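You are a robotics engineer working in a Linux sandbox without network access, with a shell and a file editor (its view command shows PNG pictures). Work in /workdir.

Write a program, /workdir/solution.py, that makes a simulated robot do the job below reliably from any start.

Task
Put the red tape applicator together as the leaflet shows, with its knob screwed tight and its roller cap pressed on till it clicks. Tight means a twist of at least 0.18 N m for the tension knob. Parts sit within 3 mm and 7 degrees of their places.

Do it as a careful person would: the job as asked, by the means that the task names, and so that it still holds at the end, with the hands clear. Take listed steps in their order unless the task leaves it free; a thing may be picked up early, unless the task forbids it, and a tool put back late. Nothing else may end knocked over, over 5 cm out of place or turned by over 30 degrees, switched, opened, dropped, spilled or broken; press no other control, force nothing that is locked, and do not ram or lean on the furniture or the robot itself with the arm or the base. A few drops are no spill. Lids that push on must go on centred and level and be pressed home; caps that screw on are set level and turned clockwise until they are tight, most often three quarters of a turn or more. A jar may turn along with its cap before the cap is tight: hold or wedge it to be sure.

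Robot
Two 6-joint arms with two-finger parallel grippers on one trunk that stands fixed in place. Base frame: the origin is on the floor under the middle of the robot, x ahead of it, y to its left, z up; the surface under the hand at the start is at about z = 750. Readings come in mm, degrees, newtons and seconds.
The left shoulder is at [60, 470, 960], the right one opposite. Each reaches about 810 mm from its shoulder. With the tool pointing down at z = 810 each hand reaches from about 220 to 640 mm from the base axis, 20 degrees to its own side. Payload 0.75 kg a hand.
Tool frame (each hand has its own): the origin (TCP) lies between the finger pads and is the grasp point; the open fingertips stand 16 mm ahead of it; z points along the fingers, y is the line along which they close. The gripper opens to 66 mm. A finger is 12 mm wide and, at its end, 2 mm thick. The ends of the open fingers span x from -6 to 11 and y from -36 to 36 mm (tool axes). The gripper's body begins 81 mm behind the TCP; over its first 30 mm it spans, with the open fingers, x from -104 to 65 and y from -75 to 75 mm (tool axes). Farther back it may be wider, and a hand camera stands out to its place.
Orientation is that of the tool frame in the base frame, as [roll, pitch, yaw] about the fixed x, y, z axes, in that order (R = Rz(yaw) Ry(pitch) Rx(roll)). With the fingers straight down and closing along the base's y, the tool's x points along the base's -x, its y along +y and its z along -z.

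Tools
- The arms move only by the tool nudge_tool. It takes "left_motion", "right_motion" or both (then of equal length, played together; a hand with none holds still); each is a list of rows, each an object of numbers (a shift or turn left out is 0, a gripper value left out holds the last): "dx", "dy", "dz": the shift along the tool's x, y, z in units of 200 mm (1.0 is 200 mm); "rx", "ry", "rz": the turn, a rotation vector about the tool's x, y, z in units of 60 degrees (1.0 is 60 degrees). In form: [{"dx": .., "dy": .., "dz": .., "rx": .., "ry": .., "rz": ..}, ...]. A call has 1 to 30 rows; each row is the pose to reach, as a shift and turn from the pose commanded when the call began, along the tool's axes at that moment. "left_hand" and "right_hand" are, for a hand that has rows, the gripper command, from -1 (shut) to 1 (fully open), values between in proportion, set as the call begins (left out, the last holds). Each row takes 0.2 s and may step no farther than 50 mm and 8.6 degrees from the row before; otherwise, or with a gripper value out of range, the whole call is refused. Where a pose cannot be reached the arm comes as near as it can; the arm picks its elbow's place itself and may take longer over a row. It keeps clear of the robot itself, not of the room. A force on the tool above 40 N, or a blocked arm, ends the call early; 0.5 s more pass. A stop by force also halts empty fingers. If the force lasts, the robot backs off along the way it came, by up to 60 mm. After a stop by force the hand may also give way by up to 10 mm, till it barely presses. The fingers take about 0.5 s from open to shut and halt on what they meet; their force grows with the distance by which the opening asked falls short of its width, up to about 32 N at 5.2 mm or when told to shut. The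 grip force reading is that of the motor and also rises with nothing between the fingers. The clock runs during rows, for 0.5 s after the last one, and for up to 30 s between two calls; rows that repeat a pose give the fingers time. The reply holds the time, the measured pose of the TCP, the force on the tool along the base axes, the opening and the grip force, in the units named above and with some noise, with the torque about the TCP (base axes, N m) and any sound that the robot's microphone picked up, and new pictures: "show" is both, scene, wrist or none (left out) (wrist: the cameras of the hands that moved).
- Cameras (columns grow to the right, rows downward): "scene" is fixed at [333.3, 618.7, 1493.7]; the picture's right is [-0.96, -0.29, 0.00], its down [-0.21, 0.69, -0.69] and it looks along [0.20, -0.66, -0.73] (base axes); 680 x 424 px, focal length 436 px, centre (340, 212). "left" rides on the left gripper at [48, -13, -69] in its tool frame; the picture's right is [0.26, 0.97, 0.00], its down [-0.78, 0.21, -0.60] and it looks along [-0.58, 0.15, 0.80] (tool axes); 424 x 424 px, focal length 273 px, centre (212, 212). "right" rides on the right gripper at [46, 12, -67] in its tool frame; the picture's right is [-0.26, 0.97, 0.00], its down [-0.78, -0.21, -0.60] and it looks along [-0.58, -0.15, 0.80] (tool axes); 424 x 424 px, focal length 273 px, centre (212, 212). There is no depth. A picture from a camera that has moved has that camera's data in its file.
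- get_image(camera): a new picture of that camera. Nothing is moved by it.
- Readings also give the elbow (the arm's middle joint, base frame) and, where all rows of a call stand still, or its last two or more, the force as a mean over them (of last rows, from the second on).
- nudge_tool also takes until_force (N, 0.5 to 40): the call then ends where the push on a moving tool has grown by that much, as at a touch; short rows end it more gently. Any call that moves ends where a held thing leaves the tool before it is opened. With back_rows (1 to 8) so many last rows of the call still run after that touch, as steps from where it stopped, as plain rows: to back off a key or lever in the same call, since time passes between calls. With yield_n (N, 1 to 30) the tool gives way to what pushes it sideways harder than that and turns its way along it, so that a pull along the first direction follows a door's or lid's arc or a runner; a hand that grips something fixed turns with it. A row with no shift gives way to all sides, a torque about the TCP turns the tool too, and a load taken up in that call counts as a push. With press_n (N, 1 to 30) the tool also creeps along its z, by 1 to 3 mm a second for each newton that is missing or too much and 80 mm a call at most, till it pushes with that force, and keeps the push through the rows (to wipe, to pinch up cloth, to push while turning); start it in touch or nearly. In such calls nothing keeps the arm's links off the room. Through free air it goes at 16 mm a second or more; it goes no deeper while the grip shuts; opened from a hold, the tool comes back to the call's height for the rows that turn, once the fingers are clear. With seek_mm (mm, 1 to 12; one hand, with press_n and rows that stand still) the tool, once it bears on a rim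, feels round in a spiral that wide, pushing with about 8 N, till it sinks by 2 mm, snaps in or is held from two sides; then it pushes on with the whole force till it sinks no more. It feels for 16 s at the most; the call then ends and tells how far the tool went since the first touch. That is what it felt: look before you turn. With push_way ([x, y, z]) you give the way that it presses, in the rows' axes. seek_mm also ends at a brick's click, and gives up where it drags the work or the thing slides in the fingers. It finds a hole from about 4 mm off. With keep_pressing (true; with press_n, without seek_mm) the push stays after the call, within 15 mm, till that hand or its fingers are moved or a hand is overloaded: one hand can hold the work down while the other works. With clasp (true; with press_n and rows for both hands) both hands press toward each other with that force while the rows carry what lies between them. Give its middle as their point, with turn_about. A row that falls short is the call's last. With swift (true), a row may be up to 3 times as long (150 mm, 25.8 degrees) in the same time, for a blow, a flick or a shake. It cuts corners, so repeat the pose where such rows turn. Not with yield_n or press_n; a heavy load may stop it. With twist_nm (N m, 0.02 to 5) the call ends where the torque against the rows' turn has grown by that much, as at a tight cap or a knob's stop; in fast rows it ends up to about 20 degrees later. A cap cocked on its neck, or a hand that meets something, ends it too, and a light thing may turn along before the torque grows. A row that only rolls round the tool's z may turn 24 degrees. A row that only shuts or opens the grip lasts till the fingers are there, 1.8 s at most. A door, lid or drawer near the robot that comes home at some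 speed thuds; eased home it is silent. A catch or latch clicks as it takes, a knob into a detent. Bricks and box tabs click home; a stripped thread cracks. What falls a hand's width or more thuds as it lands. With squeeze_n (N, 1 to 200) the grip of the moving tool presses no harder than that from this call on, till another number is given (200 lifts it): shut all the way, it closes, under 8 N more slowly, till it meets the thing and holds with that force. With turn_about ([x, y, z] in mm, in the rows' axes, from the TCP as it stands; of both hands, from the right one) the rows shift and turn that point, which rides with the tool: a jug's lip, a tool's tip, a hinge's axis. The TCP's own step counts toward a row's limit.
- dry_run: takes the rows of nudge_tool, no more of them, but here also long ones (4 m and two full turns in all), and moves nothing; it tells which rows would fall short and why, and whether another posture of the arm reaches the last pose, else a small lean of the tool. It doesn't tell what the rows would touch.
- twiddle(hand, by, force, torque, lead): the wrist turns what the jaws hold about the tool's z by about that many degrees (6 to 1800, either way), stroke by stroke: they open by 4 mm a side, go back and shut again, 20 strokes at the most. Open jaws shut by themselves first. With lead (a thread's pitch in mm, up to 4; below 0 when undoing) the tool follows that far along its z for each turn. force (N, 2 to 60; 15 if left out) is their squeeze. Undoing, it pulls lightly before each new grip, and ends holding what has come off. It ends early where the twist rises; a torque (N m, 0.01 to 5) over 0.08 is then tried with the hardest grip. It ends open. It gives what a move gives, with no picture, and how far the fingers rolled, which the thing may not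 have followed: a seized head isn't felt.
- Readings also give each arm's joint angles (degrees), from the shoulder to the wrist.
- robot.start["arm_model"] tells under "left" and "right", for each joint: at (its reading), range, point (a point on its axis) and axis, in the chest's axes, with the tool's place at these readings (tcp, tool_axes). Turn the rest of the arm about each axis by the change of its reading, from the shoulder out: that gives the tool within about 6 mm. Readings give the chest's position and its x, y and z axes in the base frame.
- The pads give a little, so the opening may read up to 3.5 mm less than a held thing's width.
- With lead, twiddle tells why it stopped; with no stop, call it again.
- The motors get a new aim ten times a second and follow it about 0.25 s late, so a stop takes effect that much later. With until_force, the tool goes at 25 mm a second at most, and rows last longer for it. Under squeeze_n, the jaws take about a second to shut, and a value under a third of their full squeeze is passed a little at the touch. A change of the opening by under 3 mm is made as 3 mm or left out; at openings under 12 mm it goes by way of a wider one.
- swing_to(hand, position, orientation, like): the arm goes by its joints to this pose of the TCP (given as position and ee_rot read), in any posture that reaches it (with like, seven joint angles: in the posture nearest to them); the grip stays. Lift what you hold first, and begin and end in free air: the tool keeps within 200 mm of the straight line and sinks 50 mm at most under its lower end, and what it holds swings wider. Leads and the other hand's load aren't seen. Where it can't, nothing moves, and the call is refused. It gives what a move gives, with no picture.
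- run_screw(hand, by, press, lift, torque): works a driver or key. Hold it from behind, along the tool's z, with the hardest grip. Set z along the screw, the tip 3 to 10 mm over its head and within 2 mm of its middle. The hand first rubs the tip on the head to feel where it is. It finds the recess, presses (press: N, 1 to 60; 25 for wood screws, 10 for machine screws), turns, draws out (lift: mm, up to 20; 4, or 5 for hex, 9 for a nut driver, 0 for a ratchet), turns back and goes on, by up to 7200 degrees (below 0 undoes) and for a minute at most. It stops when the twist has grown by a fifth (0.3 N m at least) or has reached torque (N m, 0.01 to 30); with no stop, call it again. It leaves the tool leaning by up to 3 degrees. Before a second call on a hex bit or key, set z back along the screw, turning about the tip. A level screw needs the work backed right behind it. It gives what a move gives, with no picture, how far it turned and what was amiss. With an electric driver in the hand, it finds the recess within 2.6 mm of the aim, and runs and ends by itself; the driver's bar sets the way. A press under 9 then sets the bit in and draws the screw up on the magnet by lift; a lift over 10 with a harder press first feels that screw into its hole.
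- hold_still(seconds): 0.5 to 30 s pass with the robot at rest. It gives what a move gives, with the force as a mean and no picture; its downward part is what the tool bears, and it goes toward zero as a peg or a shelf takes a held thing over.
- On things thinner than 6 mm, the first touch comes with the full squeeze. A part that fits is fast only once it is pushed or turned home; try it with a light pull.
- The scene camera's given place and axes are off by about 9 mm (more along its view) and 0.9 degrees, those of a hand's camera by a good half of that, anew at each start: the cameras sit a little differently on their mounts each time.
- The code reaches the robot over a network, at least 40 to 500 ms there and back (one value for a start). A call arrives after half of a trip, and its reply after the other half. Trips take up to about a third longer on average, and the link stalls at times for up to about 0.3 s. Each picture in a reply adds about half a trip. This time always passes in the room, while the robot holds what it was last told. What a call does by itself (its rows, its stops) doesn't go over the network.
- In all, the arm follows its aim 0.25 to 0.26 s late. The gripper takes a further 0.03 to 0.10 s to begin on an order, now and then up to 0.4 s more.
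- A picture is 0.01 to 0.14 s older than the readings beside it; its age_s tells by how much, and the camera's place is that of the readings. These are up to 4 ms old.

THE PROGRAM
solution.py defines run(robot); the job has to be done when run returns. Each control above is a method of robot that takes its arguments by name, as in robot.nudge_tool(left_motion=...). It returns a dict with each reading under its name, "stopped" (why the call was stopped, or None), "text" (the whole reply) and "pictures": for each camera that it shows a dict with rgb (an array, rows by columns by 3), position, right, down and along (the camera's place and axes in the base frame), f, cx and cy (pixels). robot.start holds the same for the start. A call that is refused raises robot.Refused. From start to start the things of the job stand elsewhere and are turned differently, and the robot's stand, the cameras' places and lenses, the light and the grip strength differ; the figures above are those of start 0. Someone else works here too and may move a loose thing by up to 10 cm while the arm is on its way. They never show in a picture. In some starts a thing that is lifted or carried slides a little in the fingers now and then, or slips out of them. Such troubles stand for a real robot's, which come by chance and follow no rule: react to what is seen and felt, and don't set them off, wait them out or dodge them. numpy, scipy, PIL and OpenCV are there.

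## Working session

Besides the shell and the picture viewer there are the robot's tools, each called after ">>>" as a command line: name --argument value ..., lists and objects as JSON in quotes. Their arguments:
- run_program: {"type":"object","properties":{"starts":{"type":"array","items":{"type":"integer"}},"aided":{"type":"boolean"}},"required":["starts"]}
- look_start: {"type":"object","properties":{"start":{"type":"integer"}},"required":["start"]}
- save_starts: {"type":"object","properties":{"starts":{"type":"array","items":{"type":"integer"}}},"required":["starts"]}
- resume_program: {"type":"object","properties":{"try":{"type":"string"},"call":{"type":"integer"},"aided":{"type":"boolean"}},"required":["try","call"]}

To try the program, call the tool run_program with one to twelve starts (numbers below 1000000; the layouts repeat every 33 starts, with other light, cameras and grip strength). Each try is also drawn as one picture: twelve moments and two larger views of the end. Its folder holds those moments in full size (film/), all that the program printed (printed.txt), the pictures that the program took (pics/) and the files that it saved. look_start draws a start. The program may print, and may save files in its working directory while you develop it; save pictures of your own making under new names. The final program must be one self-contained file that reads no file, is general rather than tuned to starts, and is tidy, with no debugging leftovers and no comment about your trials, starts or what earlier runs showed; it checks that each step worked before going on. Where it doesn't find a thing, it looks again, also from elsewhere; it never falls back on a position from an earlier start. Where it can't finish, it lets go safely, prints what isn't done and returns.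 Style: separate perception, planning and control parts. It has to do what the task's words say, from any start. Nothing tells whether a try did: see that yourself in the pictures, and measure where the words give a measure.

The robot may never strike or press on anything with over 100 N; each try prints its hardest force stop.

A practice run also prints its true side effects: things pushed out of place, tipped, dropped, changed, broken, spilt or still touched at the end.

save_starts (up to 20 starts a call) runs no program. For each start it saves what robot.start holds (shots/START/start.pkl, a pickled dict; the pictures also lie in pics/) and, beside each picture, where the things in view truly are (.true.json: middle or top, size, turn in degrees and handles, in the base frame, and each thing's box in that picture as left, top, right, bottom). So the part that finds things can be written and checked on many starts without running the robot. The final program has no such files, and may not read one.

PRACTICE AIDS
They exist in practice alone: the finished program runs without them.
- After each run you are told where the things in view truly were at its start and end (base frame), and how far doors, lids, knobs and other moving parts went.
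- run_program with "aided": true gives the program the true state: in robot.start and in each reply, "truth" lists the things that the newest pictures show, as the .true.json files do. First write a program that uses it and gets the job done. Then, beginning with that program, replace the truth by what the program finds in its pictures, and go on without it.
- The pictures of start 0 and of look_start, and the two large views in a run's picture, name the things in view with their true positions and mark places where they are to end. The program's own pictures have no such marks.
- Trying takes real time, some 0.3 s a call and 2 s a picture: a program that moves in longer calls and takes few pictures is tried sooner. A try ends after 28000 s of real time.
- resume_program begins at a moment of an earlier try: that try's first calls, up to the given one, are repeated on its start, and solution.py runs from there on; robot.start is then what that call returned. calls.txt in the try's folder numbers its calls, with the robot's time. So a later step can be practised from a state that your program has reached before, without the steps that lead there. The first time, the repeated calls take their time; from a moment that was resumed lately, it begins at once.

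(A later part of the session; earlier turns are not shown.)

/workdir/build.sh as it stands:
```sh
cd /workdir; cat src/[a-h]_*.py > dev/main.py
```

>>> run_program --starts '[99,100,101,102,103,104,105,106,107,108,109,110]' --aided true

```text
start 99: the program ran to its end; ended at 1280 s after 559 calls; force stops 0; side effects: none; picture: runs/057_start99/film.png
truly, at the start (base frame, mm): applicator frame middle [590.0, -32.0, 799.0], turned 76.0 degrees; brake ring middle [393.0, 70.0, 762.0], turned 36.0 degrees; tape hub middle [611.0, 203.0, 784.0], turned -32.0 degrees; parcel tape middle [393.0, 282.0, 782.0], turned 0.0 degrees; pressure collar middle [440.0, 15.0, 762.0], turned -73.0 degrees; press roller middle [423.0, -209.0, 785.0], turned -177.0 degrees; tear bar middle [563.0, -255.0, 792.0], turned -90.0 degrees; palm grip middle [610.0, -175.0, 779.0], turned -130.0 degrees; tension knob middle [485.0, 65.0, 766.0], turned 125.0 degrees; roller cap middle [567.0, -332.0, 765.0], turned 1.0 degrees; applicator board middle [505.0, -20.0, 754.0], turned -90.0 degrees
truly, at the end (base frame, mm): applicator frame middle [400.0, 12.0, 799.0], turned -95.0 degrees; tape hub middle [391.0, 38.0, 795.0], turned 175.0 degrees; parcel tape middle [390.0, 38.0, 796.0], turned -103.0 degrees; pressure collar middle [391.0, 39.0, 826.0], turned -98.0 degrees; tension knob middle [391.0, 39.0, 838.0], turned 93.0 degrees; slotted holder middle [565.0, -255.0, 768.0], turned -90.0 degrees; marker pen middle [655.0, 475.0, 759.0], turned 7.0 degrees
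truly, parts that move: flat cup carton first short base flap turns from 90 (shut) to 0 (open) degrees: 0.1 at the start, 0.1 to 0.1 on the way, 0.1 at the end; flat cup carton second long base flap turns from 90 (shut) to 0 (open) degrees: 0 at the start, 0 to 0 on the way, 0 at the end; used tissue carton first short base flap turns from 90 (shut) to 0 (open) degrees: -8.8 at the start, -8.8 to -8.8 on the way, -8.8 at the end; flat biscuit carton first short base flap turns from 90 (shut) to 0 (open) degrees: 0.1 at the start, 0.1 to 0.1 on the way, 0.1 at the end; flat sock carton first long base flap turns from 90 (shut) to 0 (open) degrees: 0 at the start, 0 to 0 on the way, 0 at the end; used tissue carton first long base flap turns from 90 (shut) to 0 (open) degrees: -9.8 at the start, -9.8 to -9.8 on the way, -9.8 at the end; flat biscuit carton first long base flap turns from 90 (shut) to 0 (open) degrees: 0 at the start, 0 to 0 on the way, 0 at the end; flat cup carton first long base flap turns from 90 (shut) to 0 (open) degrees: 0 at the start, 0 to 0 on the way, 0 at the end
Setback: the hub does not go down.
All parts are mounted.

start 100: the program ran to its end; ended at 1111 s after 484 calls; force stops 0; side effects: none; picture: runs/057_start100/film.png
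truly, at the start (base frame, mm): applicator frame middle [482.0, 56.0, 799.0], turned 64.0 degrees; brake ring middle [475.0, 323.0, 762.0], turned -15.0 degrees; tape hub middle [554.0, 225.0, 784.0], turned 54.0 degrees; parcel tape middle [276.0, 309.0, 782.0], turned -154.0 degrees; pressure collar middle [396.0, 234.0, 762.0], turned 63.0 degrees; press roller middle [277.0, -95.0, 785.0], turned 112.0 degrees; tear bar middle [461.0, -174.0, 792.0], turned -91.0 degrees; palm grip middle [416.0, -105.0, 779.0], turned -23.0 degrees; tension knob middle [266.0, 196.0, 766.0], turned -112.0 degrees; roller cap middle [294.0, -226.0, 765.0], turned 59.0 degrees; slotted holder middle [463.0, -174.0, 768.0], turned -91.0 degrees; applicator board middle [405.0, 62.0, 754.0], turned -91.0 degrees
truly, at the end (base frame, mm): applicator frame middle [331.0, 21.0, 799.0], turned -93.0 degrees; tape hub middle [321.0, 47.0, 795.0], turned 87.0 degrees; parcel tape middle [321.0, 47.0, 796.0], turned -167.0 degrees; pressure collar middle [321.0, 47.0, 826.0], turned 40.0 degrees; press roller middle [339.0, -37.0, 788.0], turned 109.0 degrees; tear bar middle [369.0, -51.0, 791.0], turned -93.0 degrees; palm grip middle [382.0, 40.0, 801.0], turned 87.0 degrees; tension knob middle [320.0, 47.0, 838.0], turned -172.0 degrees; roller cap middle [339.0, -36.0, 822.0], turned 66.0 degrees; slotted holder middle [462.0, -174.0, 768.0], turned -91.0 degrees; marker pen middle [555.0, 575.0, 759.0], turned 7.0 degrees; new tape roll middle [555.0, 665.0, 774.0], turned -90.0 degrees
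truly, parts that move: flat cup carton first short base flap turns from 90 (shut) to 0 (open) degrees: 0.1 at the start, 0.1 to 0.1 on the way, 0.1 at the end; used tissue carton first short base flap turns from 90 (shut) to 0 (open) degrees: -8.8 at the start, -8.8 to -8.8 on the way, -8.8 at the end; flat biscuit carton first short base flap turns from 90 (shut) to 0 (open) degrees: 0.1 at the start, 0.1 to 0.1 on the way, 0.1 at the end; flat cup carton second long base flap turns from 90 (shut) to 0 (open) degrees: 0 at the start, 0 to 0 on the way, 0 at the end; used tissue carton second long base flap turns from 90 (shut) to 0 (open) degrees: -0 at the start, -0 to -0 on the way, -0 at the end; flat sock carton second long base flap turns from 90 (shut) to 0 (open) degrees: -0 at the start, -0 to -0 on the way, -0 at the end; flat biscuit carton second long base flap turns from 90 (shut) to 0 (open) degrees: 0 at the start, 0 to 0 on the way, 0 at the end; used tissue carton first long base flap turns from 90 (shut) to 0 (open) degrees: -9.8 at the start, -9.8 to -9.8 on the way, -9.8 at the end
All parts are mounted.

start 101: the program ran to its end; ended at 1216 s after 504 calls; force stops 0; side effects: none; picture: runs/057_start101/film.png
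truly, at the start (base frame, mm): applicator frame middle [446.0, -76.0, 799.0], turned -90.0 degrees; brake ring middle [332.0, 114.0, 762.0], turned 91.0 degrees; tape hub middle [546.0, 113.0, 784.0], turned 175.0 degrees; parcel tape middle [365.0, 279.0, 782.0], turned 33.0 degrees; pressure collar middle [282.0, 53.0, 762.0], turned 164.0 degrees; press roller middle [531.0, -298.0, 785.0], turned 159.0 degrees; tear bar middle [463.0, -305.0, 792.0], turned -90.0 degrees; palm grip middle [542.0, -232.0, 779.0], turned 88.0 degrees; tension knob middle [355.0, -70.0, 766.0], turned 21.0 degrees; roller cap middle [431.0, -196.0, 765.0], turned 126.0 degrees; slotted holder middle [465.0, -305.0, 768.0], turned -90.0 degrees; applicator board middle [405.0, -70.0, 754.0], turned -90.0 degrees; flat cup carton first short base flap middle [764.0, -321.0, 786.0], turned to 0.1 degrees (shut 90.0, open 0.0)
truly, at the end (base frame, mm): applicator frame middle [387.0, 0.0, 799.0], turned -92.0 degrees; tape hub middle [377.0, 26.0, 795.0], turned -179.0 degrees; parcel tape middle [377.0, 25.0, 796.0], turned 20.0 degrees; pressure collar middle [377.0, 26.0, 826.0], turned 152.0 degrees; press roller middle [396.0, -57.0, 788.0], turned -163.0 degrees; tear bar middle [427.0, -71.0, 791.0], turned -92.0 degrees; palm grip middle [438.0, 22.0, 801.0], turned 88.0 degrees; tension knob middle [377.0, 27.0, 838.0], turned -24.0 degrees; roller cap middle [396.0, -57.0, 822.0], turned 132.0 degrees; slotted holder middle [465.0, -305.0, 768.0], turned -90.0 degrees; new tape roll middle [555.0, 515.0, 774.0], turned -90.0 degrees; marker pen middle [555.0, 425.0, 759.0], turned 7.0 degrees; applicator board middle [406.0, -70.0, 754.0], turned -90.0 degrees
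truly, parts that move: flat cup carton first short base flap turns from 90 (shut) to 0 (open) degrees: 0.1 at the start, 0.1 to 0.1 on the way, 0.1 at the end; used tissue carton first short base flap turns from 90 (shut) to 0 (open) degrees: -8.8 at the start, -8.8 to -8.8 on the way, -8.8 at the end; used tissue carton second long base flap turns from 90 (shut) to 0 (open) degrees: -0 at the start, -0 to -0 on the way, -0 at the end; flat biscuit carton first short base flap turns from 90 (shut) to 0 (open) degrees: 0.1 at the start, 0.1 to 0.1 on the way, 0.1 at the end; flat cup carton second long base flap turns from 90 (shut) to 0 (open) degrees: 0 at the start, 0 to 0 on the way, 0 at the end; flat sock carton second long base flap turns from 90 (shut) to 0 (open) degrees: -0 at the start, -0 to -0 on the way, -0 at the end; flat biscuit carton second long base flap turns from 90 (shut) to 0 (open) degrees: 0 at the start, 0 to 0 on the way, 0 at the end; flat sock carton first short base flap turns from 90 (shut) to 0 (open) degrees: 0 at the start, 0 to 0 on the way, 0 at the end
All parts are mounted.

start 102: the program ran to its end; ended at 1241 s after 517 calls; force stops 0; side effects: none; picture: runs/057_start102/film.png
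truly, at the start (base frame, mm): applicator frame middle [396.0, 24.0, 799.0], turned -90.0 degrees; brake ring middle [250.0, 228.0, 762.0], turned -56.0 degrees; tape hub middle [400.0, 200.0, 784.0], turned -90.0 degrees; parcel tape middle [343.0, 361.0, 782.0], turned 19.0 degrees; pressure collar middle [284.0, 77.0, 762.0], turned -34.0 degrees; press roller middle [358.0, -255.0, 785.0], turned 80.0 degrees; tear bar middle [413.0, -205.0, 792.0], turned -90.0 degrees; palm grip middle [250.0, -196.0, 779.0], turned 77.0 degrees; tension knob middle [513.0, 19.0, 766.0], turned 113.0 degrees; roller cap middle [303.0, -148.0, 765.0], turned -117.0 degrees; applicator board middle [355.0, 30.0, 754.0], turned -90.0 degrees; slotted holder middle [415.0, -205.0, 768.0], turned -90.0 degrees; applicator leaflet middle [686.0, 164.0, 883.0], turned -100.0 degrees
truly, at the end (base frame, mm): applicator frame middle [390.0, -4.0, 799.0], turned -93.0 degrees; tape hub middle [380.0, 23.0, 795.0], turned -93.0 degrees; parcel tape middle [379.0, 22.0, 796.0], turned -16.0 degrees; pressure collar middle [380.0, 23.0, 826.0], turned -38.0 degrees; press roller middle [397.0, -61.0, 788.0], turned 97.0 degrees; tear bar middle [428.0, -76.0, 791.0], turned -93.0 degrees; palm grip middle [441.0, 16.0, 801.0], turned 87.0 degrees; tension knob middle [380.0, 23.0, 838.0], turned 125.0 degrees; roller cap middle [397.0, -61.0, 822.0], turned -121.0 degrees; slotted holder middle [416.0, -205.0, 768.0], turned -90.0 degrees; marker pen middle [505.0, 525.0, 759.0], turned 7.0 degrees; new tape roll middle [505.0, 615.0, 774.0], turned -90.0 degrees
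truly, parts that move: used tissue carton first short base flap turns from 90 (shut) to 0 (open) degrees: -8.8 at the start, -8.8 to -8.8 on the way, -8.8 at the end; flat sock carton first short base flap turns from 90 (shut) to 0 (open) degrees: 0 at the start, 0 to 0 on the way, 0 at the end; flat cup carton first short base flap turns from 90 (shut) to 0 (open) degrees: 0.1 at the start, 0.1 to 0.1 on the way, 0.1 at the end; flat biscuit carton first short base flap turns from 90 (shut) to 0 (open) degrees: 0.1 at the start, 0.1 to 0.1 on the way, 0.1 at the end; used tissue carton second long base flap turns from 90 (shut) to 0 (open) degrees: -0 at the start, -0 to -0 on the way, -0 at the end; flat cup carton second long base flap turns from 90 (shut) to 0 (open) degrees: 0 at the start, 0 to 0 on the way, 0 at the end; flat biscuit carton second long base flap turns from 90 (shut) to 0 (open) degrees: 0 at the start, 0 to 0 on the way, 0 at the end; used tissue carton first long base flap turns from 90 (shut) to 0 (open) degrees: -9.8 at the start, -9.8 to -9.8 on the way, -9.8 at the end
All parts are mounted.

start 103: the program ran to its end; ended at 1155 s after 489 calls; force stops 0; side effects: none; picture: runs/057_start103/film.png
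truly, at the start (base frame, mm): applicator frame middle [522.0, -1.0, 799.0], turned 8.0 degrees; brake ring middle [297.0, 55.0, 762.0], turned 60.0 degrees; tape hub middle [424.0, 190.0, 784.0], turned 174.0 degrees; parcel tape middle [440.0, 338.0, 782.0], turned 168.0 degrees; pressure collar middle [297.0, 205.0, 762.0], turned -34.0 degrees; press roller middle [329.0, -168.0, 785.0], turned -5.0 degrees; tear bar middle [469.0, -250.0, 792.0], turned -91.0 degrees; palm grip middle [539.0, -206.0, 779.0], turned -93.0 degrees; tension knob middle [322.0, 138.0, 766.0], turned 147.0 degrees; roller cap middle [527.0, -323.0, 765.0], turned 141.0 degrees; applicator board middle [417.0, -13.0, 754.0], turned -91.0 degrees; slotted holder middle [471.0, -250.0, 768.0], turned -91.0 degrees
truly, at the end (base frame, mm): applicator frame middle [420.0, 11.0, 799.0], turned -103.0 degrees; tape hub middle [415.0, 38.0, 795.0], turned 167.0 degrees; parcel tape middle [415.0, 38.0, 796.0], turned 126.0 degrees; pressure collar middle [415.0, 38.0, 826.0], turned -47.0 degrees; tear bar middle [445.0, -67.0, 791.0], turned -104.0 degrees; palm grip middle [474.0, 22.0, 801.0], turned -103.0 degrees; tension knob middle [415.0, 39.0, 838.0], turned 112.0 degrees; roller cap middle [417.0, -47.0, 822.0], turned 178.0 degrees; slotted holder middle [470.0, -250.0, 768.0], turned -92.0 degrees; marker pen middle [555.0, 475.0, 759.0], turned 7.0 degrees; new tape roll middle [555.0, 565.0, 774.0], turned -90.0 degrees
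truly, parts that move: used tissue carton first short base flap turns from 90 (shut) to 0 (open) degrees: -8.8 at the start, -8.8 to -8.8 on the way, -8.8 at the end; flat cup carton first short base flap turns from 90 (shut) to 0 (open) degrees: 0.1 at the start, 0.1 to 0.1 on the way, 0.1 at the end; flat biscuit carton first short base flap turns from 90 (shut) to 0 (open) degrees: 0.1 at the start, 0.1 to 0.1 on the way, 0.1 at the end; used tissue carton second long base flap turns from 90 (shut) to 0 (open) degrees: -0 at the start, -0 to -0 on the way, -0 at the end; flat cup carton second long base flap turns from 90 (shut) to 0 (open) degrees: 0 at the start, 0 to 0 on the way, 0 at the end; used tissue carton first long base flap turns from 90 (shut) to 0 (open) degrees: -9.8 at the start, -9.8 to -9.8 on the way, -9.8 at the end; flat sock carton first long base flap turns from 90 (shut) to 0 (open) degrees: 0 at the start, 0 to 0 on the way, 0 at the end; flat biscuit carton first long base flap turns from 90 (shut) to 0 (open) degrees: 0 at the start, 0 to 0 on the way, 0 at the end
All parts are mounted.

start 104: the program ran to its end; ended at 1121 s after 486 calls; force stops 0; side effects: none; picture: runs/057_start104/film.png
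truly, at the start (base frame, mm): applicator frame middle [506.0, -49.0, 799.0], turned 92.0 degrees; brake ring middle [492.0, 246.0, 762.0], turned -42.0 degrees; tape hub middle [461.0, 129.0, 784.0], turned 61.0 degrees; parcel tape middle [309.0, 328.0, 782.0], turned -161.0 degrees; pressure collar middle [410.0, 37.0, 762.0], turned 165.0 degrees; press roller middle [297.0, -231.0, 785.0], turned 60.0 degrees; tear bar middle [463.0, -255.0, 792.0], turned -90.0 degrees; palm grip middle [340.0, -129.0, 779.0], turned -34.0 degrees; tension knob middle [265.0, 209.0, 766.0], turned 51.0 degrees; roller cap middle [410.0, -150.0, 765.0], turned -156.0 degrees; applicator board middle [405.0, -20.0, 754.0], turned -90.0 degrees; slotted holder middle [465.0, -255.0, 768.0], turned -90.0 degrees; applicator leaflet middle [736.0, 122.0, 883.0], turned -86.0 degrees
truly, at the end (base frame, mm): applicator frame middle [329.0, 6.0, 799.0], turned -93.0 degrees; tape hub middle [319.0, 33.0, 795.0], turned 87.0 degrees; parcel tape middle [319.0, 33.0, 796.0], turned -173.0 degrees; pressure collar middle [318.0, 32.0, 826.0], turned 131.0 degrees; press roller middle [337.0, -51.0, 788.0], turned 67.0 degrees; tear bar middle [368.0, -66.0, 791.0], turned -93.0 degrees; palm grip middle [380.0, 25.0, 801.0], turned 87.0 degrees; tension knob middle [319.0, 33.0, 838.0], turned 10.0 degrees; roller cap middle [337.0, -51.0, 822.0], turned -138.0 degrees; slotted holder middle [465.0, -255.0, 768.0], turned -90.0 degrees; marker pen middle [555.0, 475.0, 759.0], turned 7.0 degrees; new tape roll middle [555.0, 565.0, 774.0], turned -90.0 degrees
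truly, parts that move: flat cup carton first short base flap turns from 90 (shut) to 0 (open) degrees: 0.1 at the start, 0.1 to 0.1 on the way, 0.1 at the end; used tissue carton first short base flap turns from 90 (shut) to 0 (open) degrees: -8.8 at the start, -8.8 to -8.8 on the way, -8.8 at the end; flat biscuit carton first short base flap turns from 90 (shut) to 0 (open) degrees: 0.1 at the start, 0.1 to 0.1 on the way, 0.1 at the end; used tissue carton second long base flap turns from 90 (shut) to 0 (open) degrees: -0 at the start, -0 to -0 on the way, -0 at the end; flat cup carton second long base flap turns from 90 (shut) to 0 (open) degrees: 0 at the start, 0 to 0 on the way, 0 at the end; flat tea carton first short base flap turns from 90 (shut) to 0 (open) degrees: 0.1 at the start, 0.1 to 0.1 on the way, 0.1 at the end; used tissue carton first long base flap turns from 90 (shut) to 0 (open) degrees: -9.8 at the start, -9.8 to -9.8 on the way, -9.8 at the end; flat sock carton first long base flap turns from 90 (shut) to 0 (open) degrees: 0 at the start, 0 to 0 on the way, 0 at the end
All parts are mounted.

start 105: the program ran to its end; ended at 1278 s after 532 calls; force stops 0; side effects: none; picture: runs/057_start105/film.png
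truly, at the start (base frame, mm): applicator frame middle [564.0, 107.0, 799.0], turned 159.0 degrees; brake ring middle [339.0, 347.0, 762.0], turned -152.0 degrees; tape hub middle [463.0, 270.0, 784.0], turned 3.0 degrees; parcel tape middle [451.0, 402.0, 782.0], turned -15.0 degrees; pressure collar middle [569.0, 346.0, 762.0], turned -43.0 degrees; press roller middle [395.0, -98.0, 785.0], turned -82.0 degrees; tear bar middle [514.0, -132.0, 792.0], turned -91.0 degrees; palm grip middle [427.0, -157.0, 779.0], turned 36.0 degrees; tension knob middle [403.0, 86.0, 766.0], turned 24.0 degrees; roller cap middle [354.0, -52.0, 765.0], turned -154.0 degrees; applicator board middle [461.0, 104.0, 754.0], turned -91.0 degrees; slotted holder middle [515.0, -132.0, 768.0], turned -91.0 degrees
truly, at the end (base frame, mm): applicator frame middle [356.0, -18.0, 799.0], turned -125.0 degrees; tape hub middle [362.0, 9.0, 795.0], turned -36.0 degrees; parcel tape middle [361.0, 9.0, 796.0], turned -69.0 degrees; pressure collar middle [362.0, 9.0, 826.0], turned -102.0 degrees; press roller middle [332.0, -71.0, 788.0], turned -126.0 degrees; palm grip middle [410.0, -29.0, 801.0], turned 55.0 degrees; tension knob middle [362.0, 9.0, 838.0], turned 3.0 degrees; marker pen middle [605.0, 575.0, 759.0], turned 7.0 degrees; slotted holder middle [516.0, -132.0, 768.0], turned -91.0 degrees; applicator board middle [461.0, 104.0, 754.0], turned -91.0 degrees
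truly, parts that move: flat cup carton first short base flap turns from 90 (shut) to 0 (open) degrees: 0.1 at the start, 0.1 to 0.1 on the way, 0.1 at the end; used tissue carton first short base flap turns from 90 (shut) to 0 (open) degrees: -8.8 at the start, -8.8 to -8.8 on the way, -8.8 at the end; flat cup carton second long base flap turns from 90 (shut) to 0 (open) degrees: 0 at the start, 0 to 0 on the way, 0 at the end; flat biscuit carton first short base flap turns from 90 (shut) to 0 (open) degrees: 0.1 at the start, 0.1 to 0.1 on the way, 0.1 at the end; flat sock carton second long base flap turns from 90 (shut) to 0 (open) degrees: -0 at the start, -0 to -0 on the way, -0 at the end; flat biscuit carton second long base flap turns from 90 (shut) to 0 (open) degrees: 0 at the start, 0 to 0 on the way, 0 at the end; used tissue carton second long base flap turns from 90 (shut) to 0 (open) degrees: -0 at the start, -0 to -0 on the way, -0 at the end; flat sock carton first long base flap turns from 90 (shut) to 0 (open) degrees: 0 at the start, 0 to 0 on the way, 0 at the end
Setback: the collar has been moved.
All parts are mounted.

start 106: the program ran to its end; ended at 1185 s after 545 calls; force stops 0; side effects: none; picture: runs/057_start106/film.png
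truly, at the start (base frame, mm): applicator frame middle [467.0, -14.0, 799.0], turned 100.0 degrees; brake ring middle [377.0, 126.0, 762.0], turned 45.0 degrees; tape hub middle [552.0, 159.0, 784.0], turned -17.0 degrees; parcel tape middle [373.0, 280.0, 782.0], turned -133.0 degrees; pressure collar middle [303.0, 111.0, 762.0], turned 65.0 degrees; press roller middle [351.0, -325.0, 785.0], turned 117.0 degrees; tear bar middle [465.0, -262.0, 792.0], turned -91.0 degrees; palm grip middle [300.0, -141.0, 779.0], turned 130.0 degrees; tension knob middle [318.0, -6.0, 766.0], turned 112.0 degrees; roller cap middle [456.0, -332.0, 765.0], turned -4.0 degrees; applicator board middle [410.0, -27.0, 754.0], turned -91.0 degrees; slotted holder middle [466.0, -262.0, 768.0], turned -91.0 degrees
truly, at the end (base frame, mm): applicator frame middle [440.0, 8.0, 799.0], turned -95.0 degrees; tape hub middle [432.0, 34.0, 795.0], turned -6.0 degrees; parcel tape middle [432.0, 33.0, 796.0], turned -149.0 degrees; pressure collar middle [431.0, 35.0, 826.0], turned 69.0 degrees; press roller middle [445.0, -50.0, 788.0], turned 141.0 degrees; tear bar middle [476.0, -66.0, 791.0], turned -95.0 degrees; palm grip middle [491.0, 24.0, 801.0], turned 85.0 degrees; tension knob middle [431.0, 35.0, 838.0], turned 36.0 degrees; roller cap middle [446.0, -50.0, 822.0], turned 20.0 degrees; slotted holder middle [466.0, -263.0, 768.0], turned -91.0 degrees; marker pen middle [555.0, 475.0, 759.0], turned 7.0 degrees; new tape roll middle [555.0, 565.0, 774.0], turned -90.0 degrees
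truly, parts that move: used tissue carton first short base flap turns from 90 (shut) to 0 (open) degrees: -8.8 at the start, -8.8 to -8.8 on the way, -8.8 at the end; flat cup carton first short base flap turns from 90 (shut) to 0 (open) degrees: 0.1 at the start, 0.1 to 0.1 on the way, 0.1 at the end; used tissue carton second long base flap turns from 90 (shut) to 0 (open) degrees: -0 at the start, -0 to -0 on the way, -0 at the end; flat cup carton second long base flap turns from 90 (shut) to 0 (open) degrees: 0 at the start, 0 to 0 on the way, 0 at the end; flat biscuit carton first short base flap turns from 90 (shut) to 0 (open) degrees: 0.1 at the start, 0.1 to 0.1 on the way, 0.1 at the end; used tissue carton first long base flap turns from 90 (shut) to 0 (open) degrees: -9.8 at the start, -9.8 to -9.8 on the way, -9.8 at the end; flat sock carton first long base flap turns from 90 (shut) to 0 (open) degrees: 0 at the start, 0 to 0 on the way, 0 at the end; flat biscuit carton first long base flap turns from 90 (shut) to 0 (open) degrees: 0 at the start, 0 to 0 on the way, 0 at the end
All parts are mounted.

start 107: the program ran to its end; ended at 1537 s after 573 calls; force stops 0; side effects: none; picture: runs/057_start107/film.png
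truly, at the start (base frame, mm): applicator frame middle [617.0, -57.0, 799.0], turned 61.0 degrees; brake ring middle [450.0, 44.0, 762.0], turned -47.0 degrees; tape hub middle [459.0, -49.0, 784.0], turned 113.0 degrees; parcel tape middle [419.0, 192.0, 782.0], turned -127.0 degrees; pressure collar middle [544.0, 197.0, 762.0], turned -37.0 degrees; press roller middle [615.0, -381.0, 785.0], turned 128.0 degrees; tear bar middle [563.0, -305.0, 792.0], turned -90.0 degrees; palm grip middle [459.0, -235.0, 779.0], turned -102.0 degrees; tension knob middle [377.0, 83.0, 766.0], turned -69.0 degrees; roller cap middle [531.0, -234.0, 765.0], turned 80.0 degrees; applicator board middle [505.0, -70.0, 754.0], turned -90.0 degrees; slotted holder middle [565.0, -305.0, 768.0], turned -90.0 degrees
truly, at the end (base frame, mm): applicator frame middle [404.0, 12.0, 799.0], turned -111.0 degrees; tape hub middle [403.0, 41.0, 795.0], turned 68.0 degrees; parcel tape middle [402.0, 41.0, 796.0], turned -149.0 degrees; pressure collar middle [403.0, 40.0, 826.0], turned -69.0 degrees; press roller middle [394.0, -45.0, 788.0], turned 166.0 degrees; tear bar middle [416.0, -68.0, 791.0], turned -111.0 degrees; palm grip middle [459.0, 15.0, 801.0], turned -111.0 degrees; tension knob middle [403.0, 41.0, 838.0], turned -102.0 degrees; roller cap middle [394.0, -45.0, 822.0], turned 98.0 degrees; slotted holder middle [565.0, -305.0, 768.0], turned -90.0 degrees
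truly, parts that move: flat cup carton first short base flap turns from 90 (shut) to 0 (open) degrees: 0.1 at the start, 0.1 to 0.1 on the way, 0.1 at the end; used tissue carton first short base flap turns from 90 (shut) to 0 (open) degrees: -8.8 at the start, -8.8 to -8.8 on the way, -8.8 at the end; flat biscuit carton first short base flap turns from 90 (shut) to 0 (open) degrees: 0.1 at the start, 0.1 to 0.1 on the way, 0.1 at the end; flat cup carton second long base flap turns from 90 (shut) to 0 (open) degrees: 0 at the start, 0 to 0 on the way, 0 at the end; flat sock carton second long base flap turns from 90 (shut) to 0 (open) degrees: -0 at the start, -0 to -0 on the way, -0 at the end; flat biscuit carton second long base flap turns from 90 (shut) to 0 (open) degrees: 0 at the start, 0 to 0 on the way, 0 at the end; flat tea carton second long base flap turns from 90 (shut) to 0 (open) degrees: -0 at the start, -0 to -0 on the way, -0 at the end; flat tea carton first short base flap turns from 90 (shut) to 0 (open) degrees: 0.1 at the start, 0.1 to 0.1 on the way, 0.1 at the end
All parts are mounted.

start 108: the program ran to its end; ended at 1142 s after 514 calls; force stops 0; side effects: none; picture: runs/057_start108/film.png
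truly, at the start (base frame, mm): applicator frame middle [446.0, 74.0, 799.0], turned -90.0 degrees; brake ring middle [277.0, 219.0, 762.0], turned -153.0 degrees; tape hub middle [523.0, 249.0, 784.0], turned -69.0 degrees; parcel tape middle [345.0, 343.0, 782.0], turned 158.0 degrees; pressure collar middle [320.0, 128.0, 762.0], turned -54.0 degrees; press roller middle [415.0, -47.0, 785.0], turned -167.0 degrees; tear bar middle [463.0, -155.0, 792.0], turned -90.0 degrees; palm grip middle [397.0, -228.0, 779.0], turned 12.0 degrees; tension knob middle [333.0, 67.0, 766.0], turned -161.0 degrees; roller cap middle [330.0, -113.0, 765.0], turned -103.0 degrees; slotted holder middle [465.0, -155.0, 768.0], turned -90.0 degrees; applicator board middle [405.0, 80.0, 754.0], turned -90.0 degrees; applicator leaflet middle [724.0, 209.0, 883.0], turned -89.0 degrees; marker pen middle [555.0, 575.0, 759.0], turned 7.0 degrees; new tape roll middle [555.0, 665.0, 774.0], turned -90.0 degrees
truly, at the end (base frame, mm): applicator frame middle [327.0, 11.0, 799.0], turned -95.0 degrees; tape hub middle [318.0, 38.0, 795.0], turned -95.0 degrees; parcel tape middle [319.0, 38.0, 796.0], turned 134.0 degrees; press roller middle [333.0, -47.0, 788.0], turned -162.0 degrees; tear bar middle [363.0, -62.0, 791.0], turned -95.0 degrees; palm grip middle [379.0, 30.0, 801.0], turned 85.0 degrees; tension knob middle [318.0, 38.0, 838.0], turned 150.0 degrees; roller cap middle [333.0, -47.0, 822.0], turned -96.0 degrees; slotted holder middle [465.0, -155.0, 768.0], turned -90.0 degrees; marker pen middle [555.0, 575.0, 759.0], turned 7.0 degrees; new tape roll middle [555.0, 665.0, 774.0], turned -90.0 degrees; applicator board middle [405.0, 80.0, 754.0], turned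 -90.0 degrees
truly, parts that move: flat cup carton first short base flap turns from 90 (shut) to 0 (open) degrees: 0.1 at the start, 0.1 to 0.1 on the way, 0.1 at the end; used tissue carton first short base flap turns from 90 (shut) to 0 (open) degrees: -8.8 at the start, -8.8 to -8.8 on the way, -8.8 at the end; flat sock carton first short base flap turns from 90 (shut) to 0 (open) degrees: 0 at the start, 0 to 0 on the way, 0 at the end; flat biscuit carton first short base flap turns from 90 (shut) to 0 (open) degrees: 0.1 at the start, 0.1 to 0.1 on the way, 0.1 at the end; flat cup carton second long base flap turns from 90 (shut) to 0 (open) degrees: 0 at the start, 0 to 0 on the way, 0 at the end; flat sock carton second long base flap turns from 90 (shut) to 0 (open) degrees: -0 at the start, -0 to -0 on the way, -0 at the end; used tissue carton second long base flap turns from 90 (shut) to 0 (open) degrees: -0 at the start, -0 to -0 on the way, -0 at the end; flat biscuit carton second long base flap turns from 90 (shut) to 0 (open) degrees: 0 at the start, 0 to 0 on the way, 0 at the end
All parts are mounted.

start 109: the program ran to its end; ended at 1039 s after 472 calls; force stops 0; side effects: none; picture: runs/057_start109/film.png
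truly, at the start (base frame, mm): applicator frame middle [418.0, 52.0, 799.0], turned 85.0 degrees; brake ring middle [283.0, 237.0, 762.0], turned 81.0 degrees; tape hub middle [503.0, 233.0, 784.0], turned -76.0 degrees; parcel tape middle [294.0, 411.0, 782.0], turned -49.0 degrees; pressure collar middle [342.0, 224.0, 762.0], turned 47.0 degrees; press roller middle [503.0, -107.0, 785.0], turned 27.0 degrees; tear bar middle [426.0, -185.0, 792.0], turned -90.0 degrees; palm grip middle [312.0, -138.0, 779.0], turned -141.0 degrees; tension knob middle [323.0, 78.0, 766.0], turned 149.0 degrees; roller cap middle [311.0, -244.0, 765.0], turned 110.0 degrees; slotted holder middle [428.0, -185.0, 768.0], turned -90.0 degrees; applicator board middle [368.0, 50.0, 754.0], turned -90.0 degrees; applicator leaflet middle [674.0, 215.0, 883.0], turned -90.0 degrees; marker pen middle [505.0, 575.0, 759.0], turned 7.0 degrees; new tape roll middle [505.0, 665.0, 774.0], turned -90.0 degrees
truly, at the end (base frame, mm): applicator frame middle [414.0, 22.0, 799.0], turned -135.0 degrees; tape hub middle [423.0, 48.0, 795.0], turned -134.0 degrees; parcel tape middle [422.0, 48.0, 796.0], turned -115.0 degrees; pressure collar middle [423.0, 48.0, 826.0], turned 20.0 degrees; press roller middle [382.0, -26.0, 788.0], turned 42.0 degrees; tear bar middle [393.0, -56.0, 791.0], turned -135.0 degrees; palm grip middle [465.0, 2.0, 801.0], turned -135.0 degrees; tension knob middle [424.0, 48.0, 838.0], turned 115.0 degrees; roller cap middle [381.0, -26.0, 822.0], turned 125.0 degrees; slotted holder middle [428.0, -185.0, 768.0], turned -90.0 degrees; marker pen middle [505.0, 575.0, 759.0], turned 7.0 degrees; new tape roll middle [505.0, 665.0, 774.0], turned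 -90.0 degrees
truly, parts that move: used tissue carton first short base flap turns from 90 (shut) to 0 (open) degrees: -8.8 at the start, -8.8 to -8.8 on the way, -8.8 at the end; flat cup carton first short base flap turns from 90 (shut) to 0 (open) degrees: 0.1 at the start, 0.1 to 0.1 on the way, 0.1 at the end; flat biscuit carton first short base flap turns from 90 (shut) to 0 (open) degrees: 0.1 at the start, 0.1 to 0.1 on the way, 0.1 at the end; flat sock carton first short base flap turns from 90 (shut) to 0 (open) degrees: 0 at the start, 0 to 0 on the way, 0 at the end; flat cup carton second long base flap turns from 90 (shut) to 0 (open) degrees: 0 at the start, 0 to 0 on the way, 0 at the end; used tissue carton second long base flap turns from 90 (shut) to 0 (open) degrees: -0 at the start, -0 to -0 on the way, -0 at the end; flat biscuit carton second long base flap turns from 90 (shut) to 0 (open) degrees: 0 at the start, 0 to 0 on the way, 0 at the end; used tissue carton first long base flap turns from 90 (shut) to 0 (open) degrees: -9.8 at the start, -9.8 to -9.8 on the way, -9.8 at the end
All parts are mounted.

start 110: the program ran to its end; ended at 1185 s after 510 calls; force stops 0; side effects: none; picture: runs/057_start110/film.png
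truly, at the start (base frame, mm): applicator frame middle [481.0, -22.0, 799.0], turned -4.0 degrees; brake ring middle [494.0, 98.0, 762.0], turned 30.0 degrees; tape hub middle [335.0, 251.0, 784.0], turned -2.0 degrees; parcel tape middle [352.0, 386.0, 782.0], turned -61.0 degrees; pressure collar middle [484.0, 313.0, 762.0], turned -116.0 degrees; press roller middle [508.0, -134.0, 785.0], turned -7.0 degrees; tear bar middle [463.0, -205.0, 792.0], turned -90.0 degrees; palm grip middle [347.0, -176.0, 779.0], turned 8.0 degrees; tension knob middle [347.0, 82.0, 766.0], turned -151.0 degrees; roller cap middle [287.0, -135.0, 765.0], turned -19.0 degrees; applicator board middle [405.0, 30.0, 754.0], turned -90.0 degrees; slotted holder middle [465.0, -205.0, 768.0], turned -90.0 degrees
truly, at the end (base frame, mm): applicator frame middle [324.0, -34.0, 799.0], turned -90.0 degrees; tape hub middle [312.0, -8.0, 795.0], turned -4.0 degrees; parcel tape middle [312.0, -8.0, 796.0], turned -93.0 degrees; press roller middle [334.0, -91.0, 788.0], turned 13.0 degrees; tear bar middle [363.0, -105.0, 791.0], turned -91.0 degrees; palm grip middle [374.0, -13.0, 801.0], turned 90.0 degrees; tension knob middle [312.0, -8.0, 838.0], turned -140.0 degrees; roller cap middle [334.0, -91.0, 822.0], turned -30.0 degrees; slotted holder middle [465.0, -205.0, 768.0], turned -90.0 degrees; marker pen middle [555.0, 525.0, 759.0], turned 7.0 degrees; new tape roll middle [555.0, 615.0, 774.0], turned -90.0 degrees
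truly, parts that move: flat cup carton first short base flap turns from 90 (shut) to 0 (open) degrees: 0.1 at the start, 0.1 to 0.1 on the way, 0.1 at the end; used tissue carton first short base flap turns from 90 (shut) to 0 (open) degrees: -8.8 at the start, -8.8 to -8.8 on the way, -8.8 at the end; flat biscuit carton first short base flap turns from 90 (shut) to 0 (open) degrees: 0.1 at the start, 0.1 to 0.1 on the way, 0.1 at the end; flat tea carton first short base flap turns from 90 (shut) to 0 (open) degrees: 0.1 at the start, 0.1 to 0.1 on the way, 0.1 at the end; flat cup carton second long base flap turns from 90 (shut) to 0 (open) degrees: 0 at the start, 0 to 0 on the way, 0 at the end; used tissue carton second long base flap turns from 90 (shut) to 0 (open) degrees: -0 at the start, -0 to -0 on the way, -0 at the end; flat sock carton second long base flap turns from 90 (shut) to 0 (open) degrees: -0 at the start, -0 to -0 on the way, -0 at the end; used tissue carton first long base flap turns from 90 (shut) to 0 (open) degrees: -9.8 at the start, -9.8 to -9.8 on the way, -9.8 at the end
Setback: the frame is not where it was.
All parts are mounted.
```

```bash
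cd /workdir && python3 dev/sum.py 057
```

```text
== 057_start100 484 end t 1111.00
   ok ring:fraL21,?fra,L0 | hub:L0 | tape:L0 | collar:L0 | knob:L0 T0.45 | roller:R0 | cap:R0,<snap> | bar:R0 | grip:R14
== 057_start101 504 end t 1216.30
   ok ring:knoL14,fraR7,?fra,fraR7,?fra,L7 | hub:L14 | tape:L0 | collar:L0 | knob:L0 T0.44 | roller:R0 | cap:R0,<snap> | bar:R0 | grip:R21
== 057_start102 517 end t 1240.70
   ok ring:fraL0,?fra,L0 | hub:L0 | tape:L0 | collar:L0 | knob:L28,L0 T0.45 | roller:R0 | cap:R0,<snap> | bar:R0 | grip:R14
== 057_start103 489 end t 1154.90
   ok ring:fraL28,?fra,L0 | hub:L0 | tape:L0 | collar:L0 | knob:L0 T0.50 | roller:R0 | cap:R0,<snap> | bar:R0 | grip:R28
== 057_start104 486 end t 1121.10
   ok ring:fraR14,?fra,L0 | hub:L0 | tape:L0 | collar:L0 | knob:L0 T0.32 | roller:R0 | cap:R0,<snap> | bar:R0 | grip:R14
== 057_start105 532 end t 1278.30
   203 collar colL0 feel 0 hop 0   ['209 SETBACK the collar has been moved']
   ok ring:capR0,fraL28,?fra,L0 | hub:L0 | tape:L0 | collar:?col,L0 | knob:L0 T0.41 | roller:R0 | cap:R0,<snap> | bar:R0 | grip:R0
== 057_start106 545 end t 1185.10
   ok ring:fraR14,fraL14,?fra,L0 f2 H2 | hub:L7 | tape:L0 | collar:L0 | knob:L0 T0.40 | roller:R0 | cap:R0,<snap> | bar:R14 | grip:L21
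== 057_start107 573 end t 1536.40
   ok ring:L7,hubR7,knoL0,fraR33,fraL14,?fra,L7 | hub:R14 f2 H2 | tape:L0 | collar:L0 | knob:L0 T0.43 | roller:R0 | cap:R0,<snap> | bar:R0 | grip:R21
== 057_start108 514 end t 1142.30
   ok ring:knoL0,fraL0,?fra,L7 | hub:L0 f2 H2 | tape:L0 | collar:L0 | knob:L0 f2 H2 T0.42 | roller:R0 | cap:R0,<snap> | bar:R0 | grip:R14
== 057_start109 472 end t 1039.30
   ok ring:fraL0,?fra,L0 | hub:L0 | tape:L0 | collar:L0 | knob:L0 T0.44 | roller:R7 | cap:R0,<snap> | bar:R0 | grip:R21
== 057_start110 510 end t 1184.70
   169 tape tapL0 feel 0 hop 0   ['188 SETBACK the frame is not where it was']
   ok ring:capR0,fraR0,?fra,L7 | hub:L0 | tape:?fra | collar:L0 | knob:L0 T0.36 | roller:R0 | cap:R0,<snap> | bar:R0 | grip:R0
== 057_start99 559 end t 1279.70
   178 hub hubL14 feel 1 hop 1   ['207 SETBACK the hub does not go down']
   ok ring:L0,colL7,fraR37,fraL14,?fra,L0 | hub: | tape:L0 | collar:L0 | knob:L0 T0.44 | roller:R0 | cap:R0,<snap> | bar:R7 | grip:R28
```

```bash
cd /workdir && awk '$1>=176 && $1<=230' runs/057_start99/out.txt | cut -c1-190; echo; awk '$1>=178 && $1<=215' runs/057_start110/out.txt | cut -c1-190
```

```text
178   seen frame ([385.9 7.4 757.9] -89.41 443 0.88 0.89) T[387 4 758 y-90 t0]
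178   after [0.1 -0.2 0.6 2.3 -1.5 -1.5] 47 1.00 1.00 T[376 30 761 y36 t0] T[387 4 758 y-90 t0]
178 ck run
178 MOUNT hub
178  take hub left tilt 14.00 price 3.22 [609.1 207.1 758.0]
180   seen hub ([608.6 206.1 758.8] 58.04 424 0.86 0.88) T[611 203 758 y-32 t0]
184    settle [0.5 0.3 0.7]
185   glance hub [0.2 0.2 0.8] 403 0.99 0.96
186    settle [-0.8 -1.0 0.1]
187    settle [0.6 0.5 1.1]
188   gripped [-0.7 -0.5 -1.4] 20.50
190   in hand [0.1 -0.6 -0.4] [-0.3 -0.1 -0.2] 409 0.91 0.82 20.50
190 ck put_on
193   in hand [-0.1 -0.1 0.2] [-0.1 0.0 -0.1] 410 0.87 0.82 20.50
193   seen frame ([387.9 7.4 753.6] -89.15 141 0.94 0.91) T[387 4 758 y-90 t0]
196   in hand [-0.1 -0.1 -0.1] [-0.0 0.0 0.0] 411 0.84 0.82 20.50
196   glance frame [-1.6 0.1 -0.1] 82 0.90 0.74
196    guide [-1.2 0.4 -0.1]
197    settle [0.6 0.7 -0.1]
198    settle [-1.0 0.1 -1.5]
199    settle [-1.6 1.2 -1.6]
200    settle [-2.8 -0.6 -1.3]
201    settle [1.6 -0.2 1.9]
204   in hand [-0.3 0.9 -0.8] [0.7 -0.0 -0.4] 413 0.35 0.46 20.50
204    feel 0 (-2.23 -1.26 -9.63) (-1.00 1.60 2.70)
206   lower 50.55 [0.1 -0.7 50.7] (1.20 -0.40 4.20)
207   lower -2 [2.7 0.0 5.1] (0.50 1.10 9.60)
207 SETBACK the hub does not go down
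207 ck run
208 MOUNT hub
208 ck put_on
210   in hand [-0.3 0.7 -1.1] [0.5 0.0 -0.3] 413 0.93 0.55 20.50
210   seen frame ([382.3 9.3 758.2] -89.08 253 0.98 0.96) T[383 6 758 y-89 t0]
213   in hand [-0.2 0.1 -0.9] [0.0 -0.1 0.1] 411 0.86 0.70 20.50
213   glance frame [-0.0 -0.3 -0.5] 231 0.97 0.95
213    guide [-0.0 -0.4 -0.5]
214    settle [1.4 -0.5 0.1]
215    settle [-0.6 -0.5 -0.1]
216    settle [-0.5 -0.1 -0.8]
218   in hand [-0.1 -0.0 -0.5] [-0.0 0.0 0.0] 409 0.90 0.72 20.50
218    feel 0 (-0.24 -0.07 -7.28) (0.90 -0.90 3.40)
220   lower 50.29 [0.1 -1.0 51.2] (-0.40 -0.30 3.80)
221   lower -2 [-0.0 0.1 1.0] (1.00 -1.50 6.70)
226   seen frame ([381.6 9.9 758.1] -89.27 291 0.98 0.92) T[382 7 758 y-90 t0]
226   after [-0.3 -0.2 1.0 0.6 -0.3 0.1] 382 0.83 0.84 T[370 32 769 y-180 t0] T[382 7 758 y-90 t0]
226 ck run
226 MOUNT tape
226  take tape left tilt 0.00 price 0.84 [391.5 284.4 758.0]
228   seen tape ([390.4 284.6 758.4] -1.82 494 0.95 0.96) T[393 282 758 y0 t0]

178    settle [0.0 1.5 -0.4]
180   gripped [-2.4 1.0 -1.4] 12.20
182   in hand [2.6 -6.6 0.9] [-2.3 -2.0 -4.6] 331 0.80 0.80 12.20
182 ck put_on
186   in hand [0.2 0.0 0.1] [0.0 -0.2 -0.1] 330 0.72 0.72 12.20
186   seen frame None T[323 -37 758 y-90 t0]
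188   in hand [0.2 0.1 0.0] [0.1 -0.2 -0.1] 326 0.76 0.78 12.20
188   seen frame None T[323 -37 758 y-90 t0]
188 SETBACK the frame is not where it was
188 ck run
188 MOUNT tape
192   search frame [319.7 -39.7 758.0] (frame [319.8 -40.0 757.7] -89.63 None) T[323 -37 758 y-90 t0]
192 ck put_on
196   in hand [0.1 -0.0 -0.2] [-0.1 -0.1 0.1] 322 0.73 0.73 12.20
196   seen frame None T[323 -37 758 y-90 t0]
198   in hand [0.1 0.1 0.0] [0.0 -0.1 -0.0] 321 0.74 0.79 12.20
198   seen frame ([319.5 -39.4 757.7] -90.18 41 0.88 0.88) T[323 -37 758 y-90 t0]
202   in hand [0.1 0.0 -0.1] [0.0 -0.1 -0.0] 320 0.76 0.78 12.20
202   glance frame [0.1 -0.3 0.4] 90 0.83 0.88
202    guide [-0.0 -0.5 0.5]
203    settle [-1.0 1.2 -4.3]
204    settle [1.1 1.1 0.8]
205    settle [-0.2 -1.3 1.0]
206    settle [0.9 -0.8 1.2]
207    settle [0.2 -0.5 -0.6]
209   in hand [0.2 -0.0 0.3] [0.3 0.1 -0.0] 313 0.75 0.77 12.20
209    feel 0 (-0.55 -0.54 -8.35) (1.80 -1.50 3.00)
211   lower 18.72 [0.7 -0.0 19.5] (1.20 -1.60 2.60)
212   lower -2 [2.6 -0.2 4.0] (-0.30 4.10 7.50)
```

```bash
cd /workdir && sed -n 300,375p src/g_job.py
```

```text
            spots, prices = frame_stops(self.scene, work_place(self.scene, self.arms)[0])
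        elif name == 'holder':
            spots, prices = level(hand.load(), BOARD_Z)[None], 0
        else:
            spots, prices = side_spots(self.scene, name, self.scene.loose['frame'], hand.place[:2, 3])
        spot = self.easiest_for(hand, spots, prices)
        if spot is None:
            hanging = pointing((0, 0, 0), 0) @ held
            corners = apply(hanging, SHAPES[name].corners)
            hanging = pose((*-corners.mean(0)[:2], -corners[:, 2].min())) @ hanging
            spot = self.easiest_for(hand, spots @ hanging, prices)
        if spot is None:
            raise Trouble(f'there is no room for the {name}')
        self.set_down(self.use(hand.arm), spot)

    def line_up(self, hand, base, guide):
        """Takes a fresh look at the held part and at its base; gives the base's pose and the part's seat on it."""
        name = hand.held[0]
        for _ in range(3):
            goal, last = self.easiest_for(hand, seats(self.scene, name, base)), self.scene.loose[base]
            if goal is None:
                raise Trouble(f'the seat of the {name} cannot be reached')
            place = self.see(hand, base, goal @ inv(hand.held[1]), guide)
            if norm(apply(place, guide) - apply(last, guide)) < 12:
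                return place, inv(last) @ goal
        raise Trouble(f'the {base} does not stay in its place')

    def feel(self, hand, entry):
        """Presses the held part on its guide; tells whether it has gone in."""
        push, enough = (6, 2.2) if hand.held[0] in ('knob', 'cap') else (8, 4)
        hand.slide(up(-push) @ entry @ inv(hand.held[1]), 3)
        if hand.held[0] != 'bar':  # Its end would be hidden in the socket.
            self.look(hand)
        log('   feel', 0, tuple((hand.load() - entry)[:3, 3] @ np.c_[np.cross(hand.place[:3, 1], (0, 0, 1)), hand.place[:3, 1], (0, 0, 1)]), hand.reply[hand.side + '_wrist_force'])  #D
        return (hand.load() - entry)[2, 3] < -enough and lean_of(hand.load()) < 5 * DEG

    def insert(self, hand, base='frame'):
        """Brings the held part into its guide on the frame or the holder; gives the pose in which it is let go."""
        name = hand.held[0]
        spot, _, top = SEATS[name] if base == 'frame' else SLOT
        guide = np.r_[spot, top]
        place, seat = self.line_up(hand, base, guide)
        mouth = level(seat, top)
        self.go(hand, up(20) @ place @ mouth @ inv(hand.held[1]))
        for number, (along, across) in enumerate(HOPS):
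            hand.slide(up(9) @ place @ mouth @ inv(hand.held[1]), 6)
            picture = self.look(hand)
            # A tape that has come up with the hand shows that the knob has caught on its thread.
            if name == 'knob' and number and tape_offset(picture, apply(place, guide)[:2], 10)[2] > 5:
                hand.slide(up(-4) @ place @ mouth @ inv(hand.held[1]), 3)
                return place @ seat
            prior = belief((2.5, 2.5, 0.7) if number else 0.7, (0.2, 0.2, 0.5), pose(guide))
            fit = self.glance(picture, base, place, prior)
            log('   guide', fit and apply(fit.place, guide) - apply(place, guide))  #D
            place = level_about(fit.place, guide) if fit else place
            self.record(base, place)
            sideways = hand.place[:3, 1] * (1, 1, 0)
            entry = pose(along * np.cross(sideways, (0, 0, 1)) + across * sideways) @ place @ mouth
            self.hover(hand, up(3.5) @ entry, 0.6)
            if self.feel(hand, entry):
                hand.shift(hand.strain() * (1, 1, 0))
                felt = (inv(place) @ hand.load() - mouth)[:3, 3] * (name != 'grip', 1, 0)
                return place @ pose(felt) @ seat
            hand.shift((0, 0, 12))
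        if base == 'frame':
            self.dropped.add(name)
            self.put_away(hand)
        raise Trouble(f'the {name} does not go in')

    def lower(self, hand, goal):
        """Takes the held part down its guide, in stages so as not to force it."""
        name, held = hand.held
        rise = (hand.load() - goal)[2, 3]
        for height in (rise - 12, -2) if rise > 20 else (-2,):
            hand.slide(up(height) @ goal @ inv(held), 8)
            log('  lower', height, (hand.load() - goal)[:3, 3] @ goal[:3, :3], hand.reply[hand.side + '_wrist_force'])  #D
```

```bash
cd /workdir && cat final.sh && sh final.sh && wc solution.py && grep -n "#D\|log(\|keep(\|truth\|open(" solution.py | grep -v "\.open()\|def open" | head; grep -n "^import\|^from" solution.py; python3 -m pyflakes solution.py 2>/dev/null | head; sed -n 1,30p solution.py
```

```text
cd /workdir; sh build.sh; grep -v '#D$' dev/main.py > solution.py; python3 -m pyflakes solution.py 2>/dev/null; python3 -c "import ast;ast.parse(open('solution.py').read())"; wc -l solution.py
2290 solution.py
  2290  13944 113156 solution.py
632:    pixels, light = picture.project(points - shifts[:, None]), np.log(picture.smooth(1.5).max(2) + 12)
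638:        image, least = (np.log(grey + 12), 0.15) if reach > 3 else (grey, 6)
648:    red, green, blue = np.log(picture.smooth(0.8) + 8).transpose(2, 0, 1)
951:    return np.log(fit.count) + 2 * fit.merit
1050:                cost -= leniency * np.log(weight)
6:from collections import namedtuple
7:from contextlib import suppress
8:from copy import copy
9:from itertools import product
11:import cv2
12:import numpy as np
13:from scipy.spatial.transform import Rotation
"""Puts the hand tape applicator together as its leaflet shows.

Lengths are in mm, angles in radians unless a name says otherwise, poses are 4 x 4 matrices in the base frame.
The parts of this file: geometry, models of the things and the robot, perception, planning, control, the job.
"""
from collections import namedtuple
from contextlib import suppress
from copy import copy
from itertools import product

import cv2
import numpy as np
from scipy.spatial.transform import Rotation

DEG = np.pi / 180
BOARD_Z = 758.0
BOARD_SIZE = (330.0, 800.0)
SIDES = {'left': 1, 'right': -1}


class Trouble(Exception):
    """A step did not work out."""


# ---------------------------------------------------------------- geometry

def rot(vector):
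    return cv2.Rodrigues(np.array(vector, float))[0]
```

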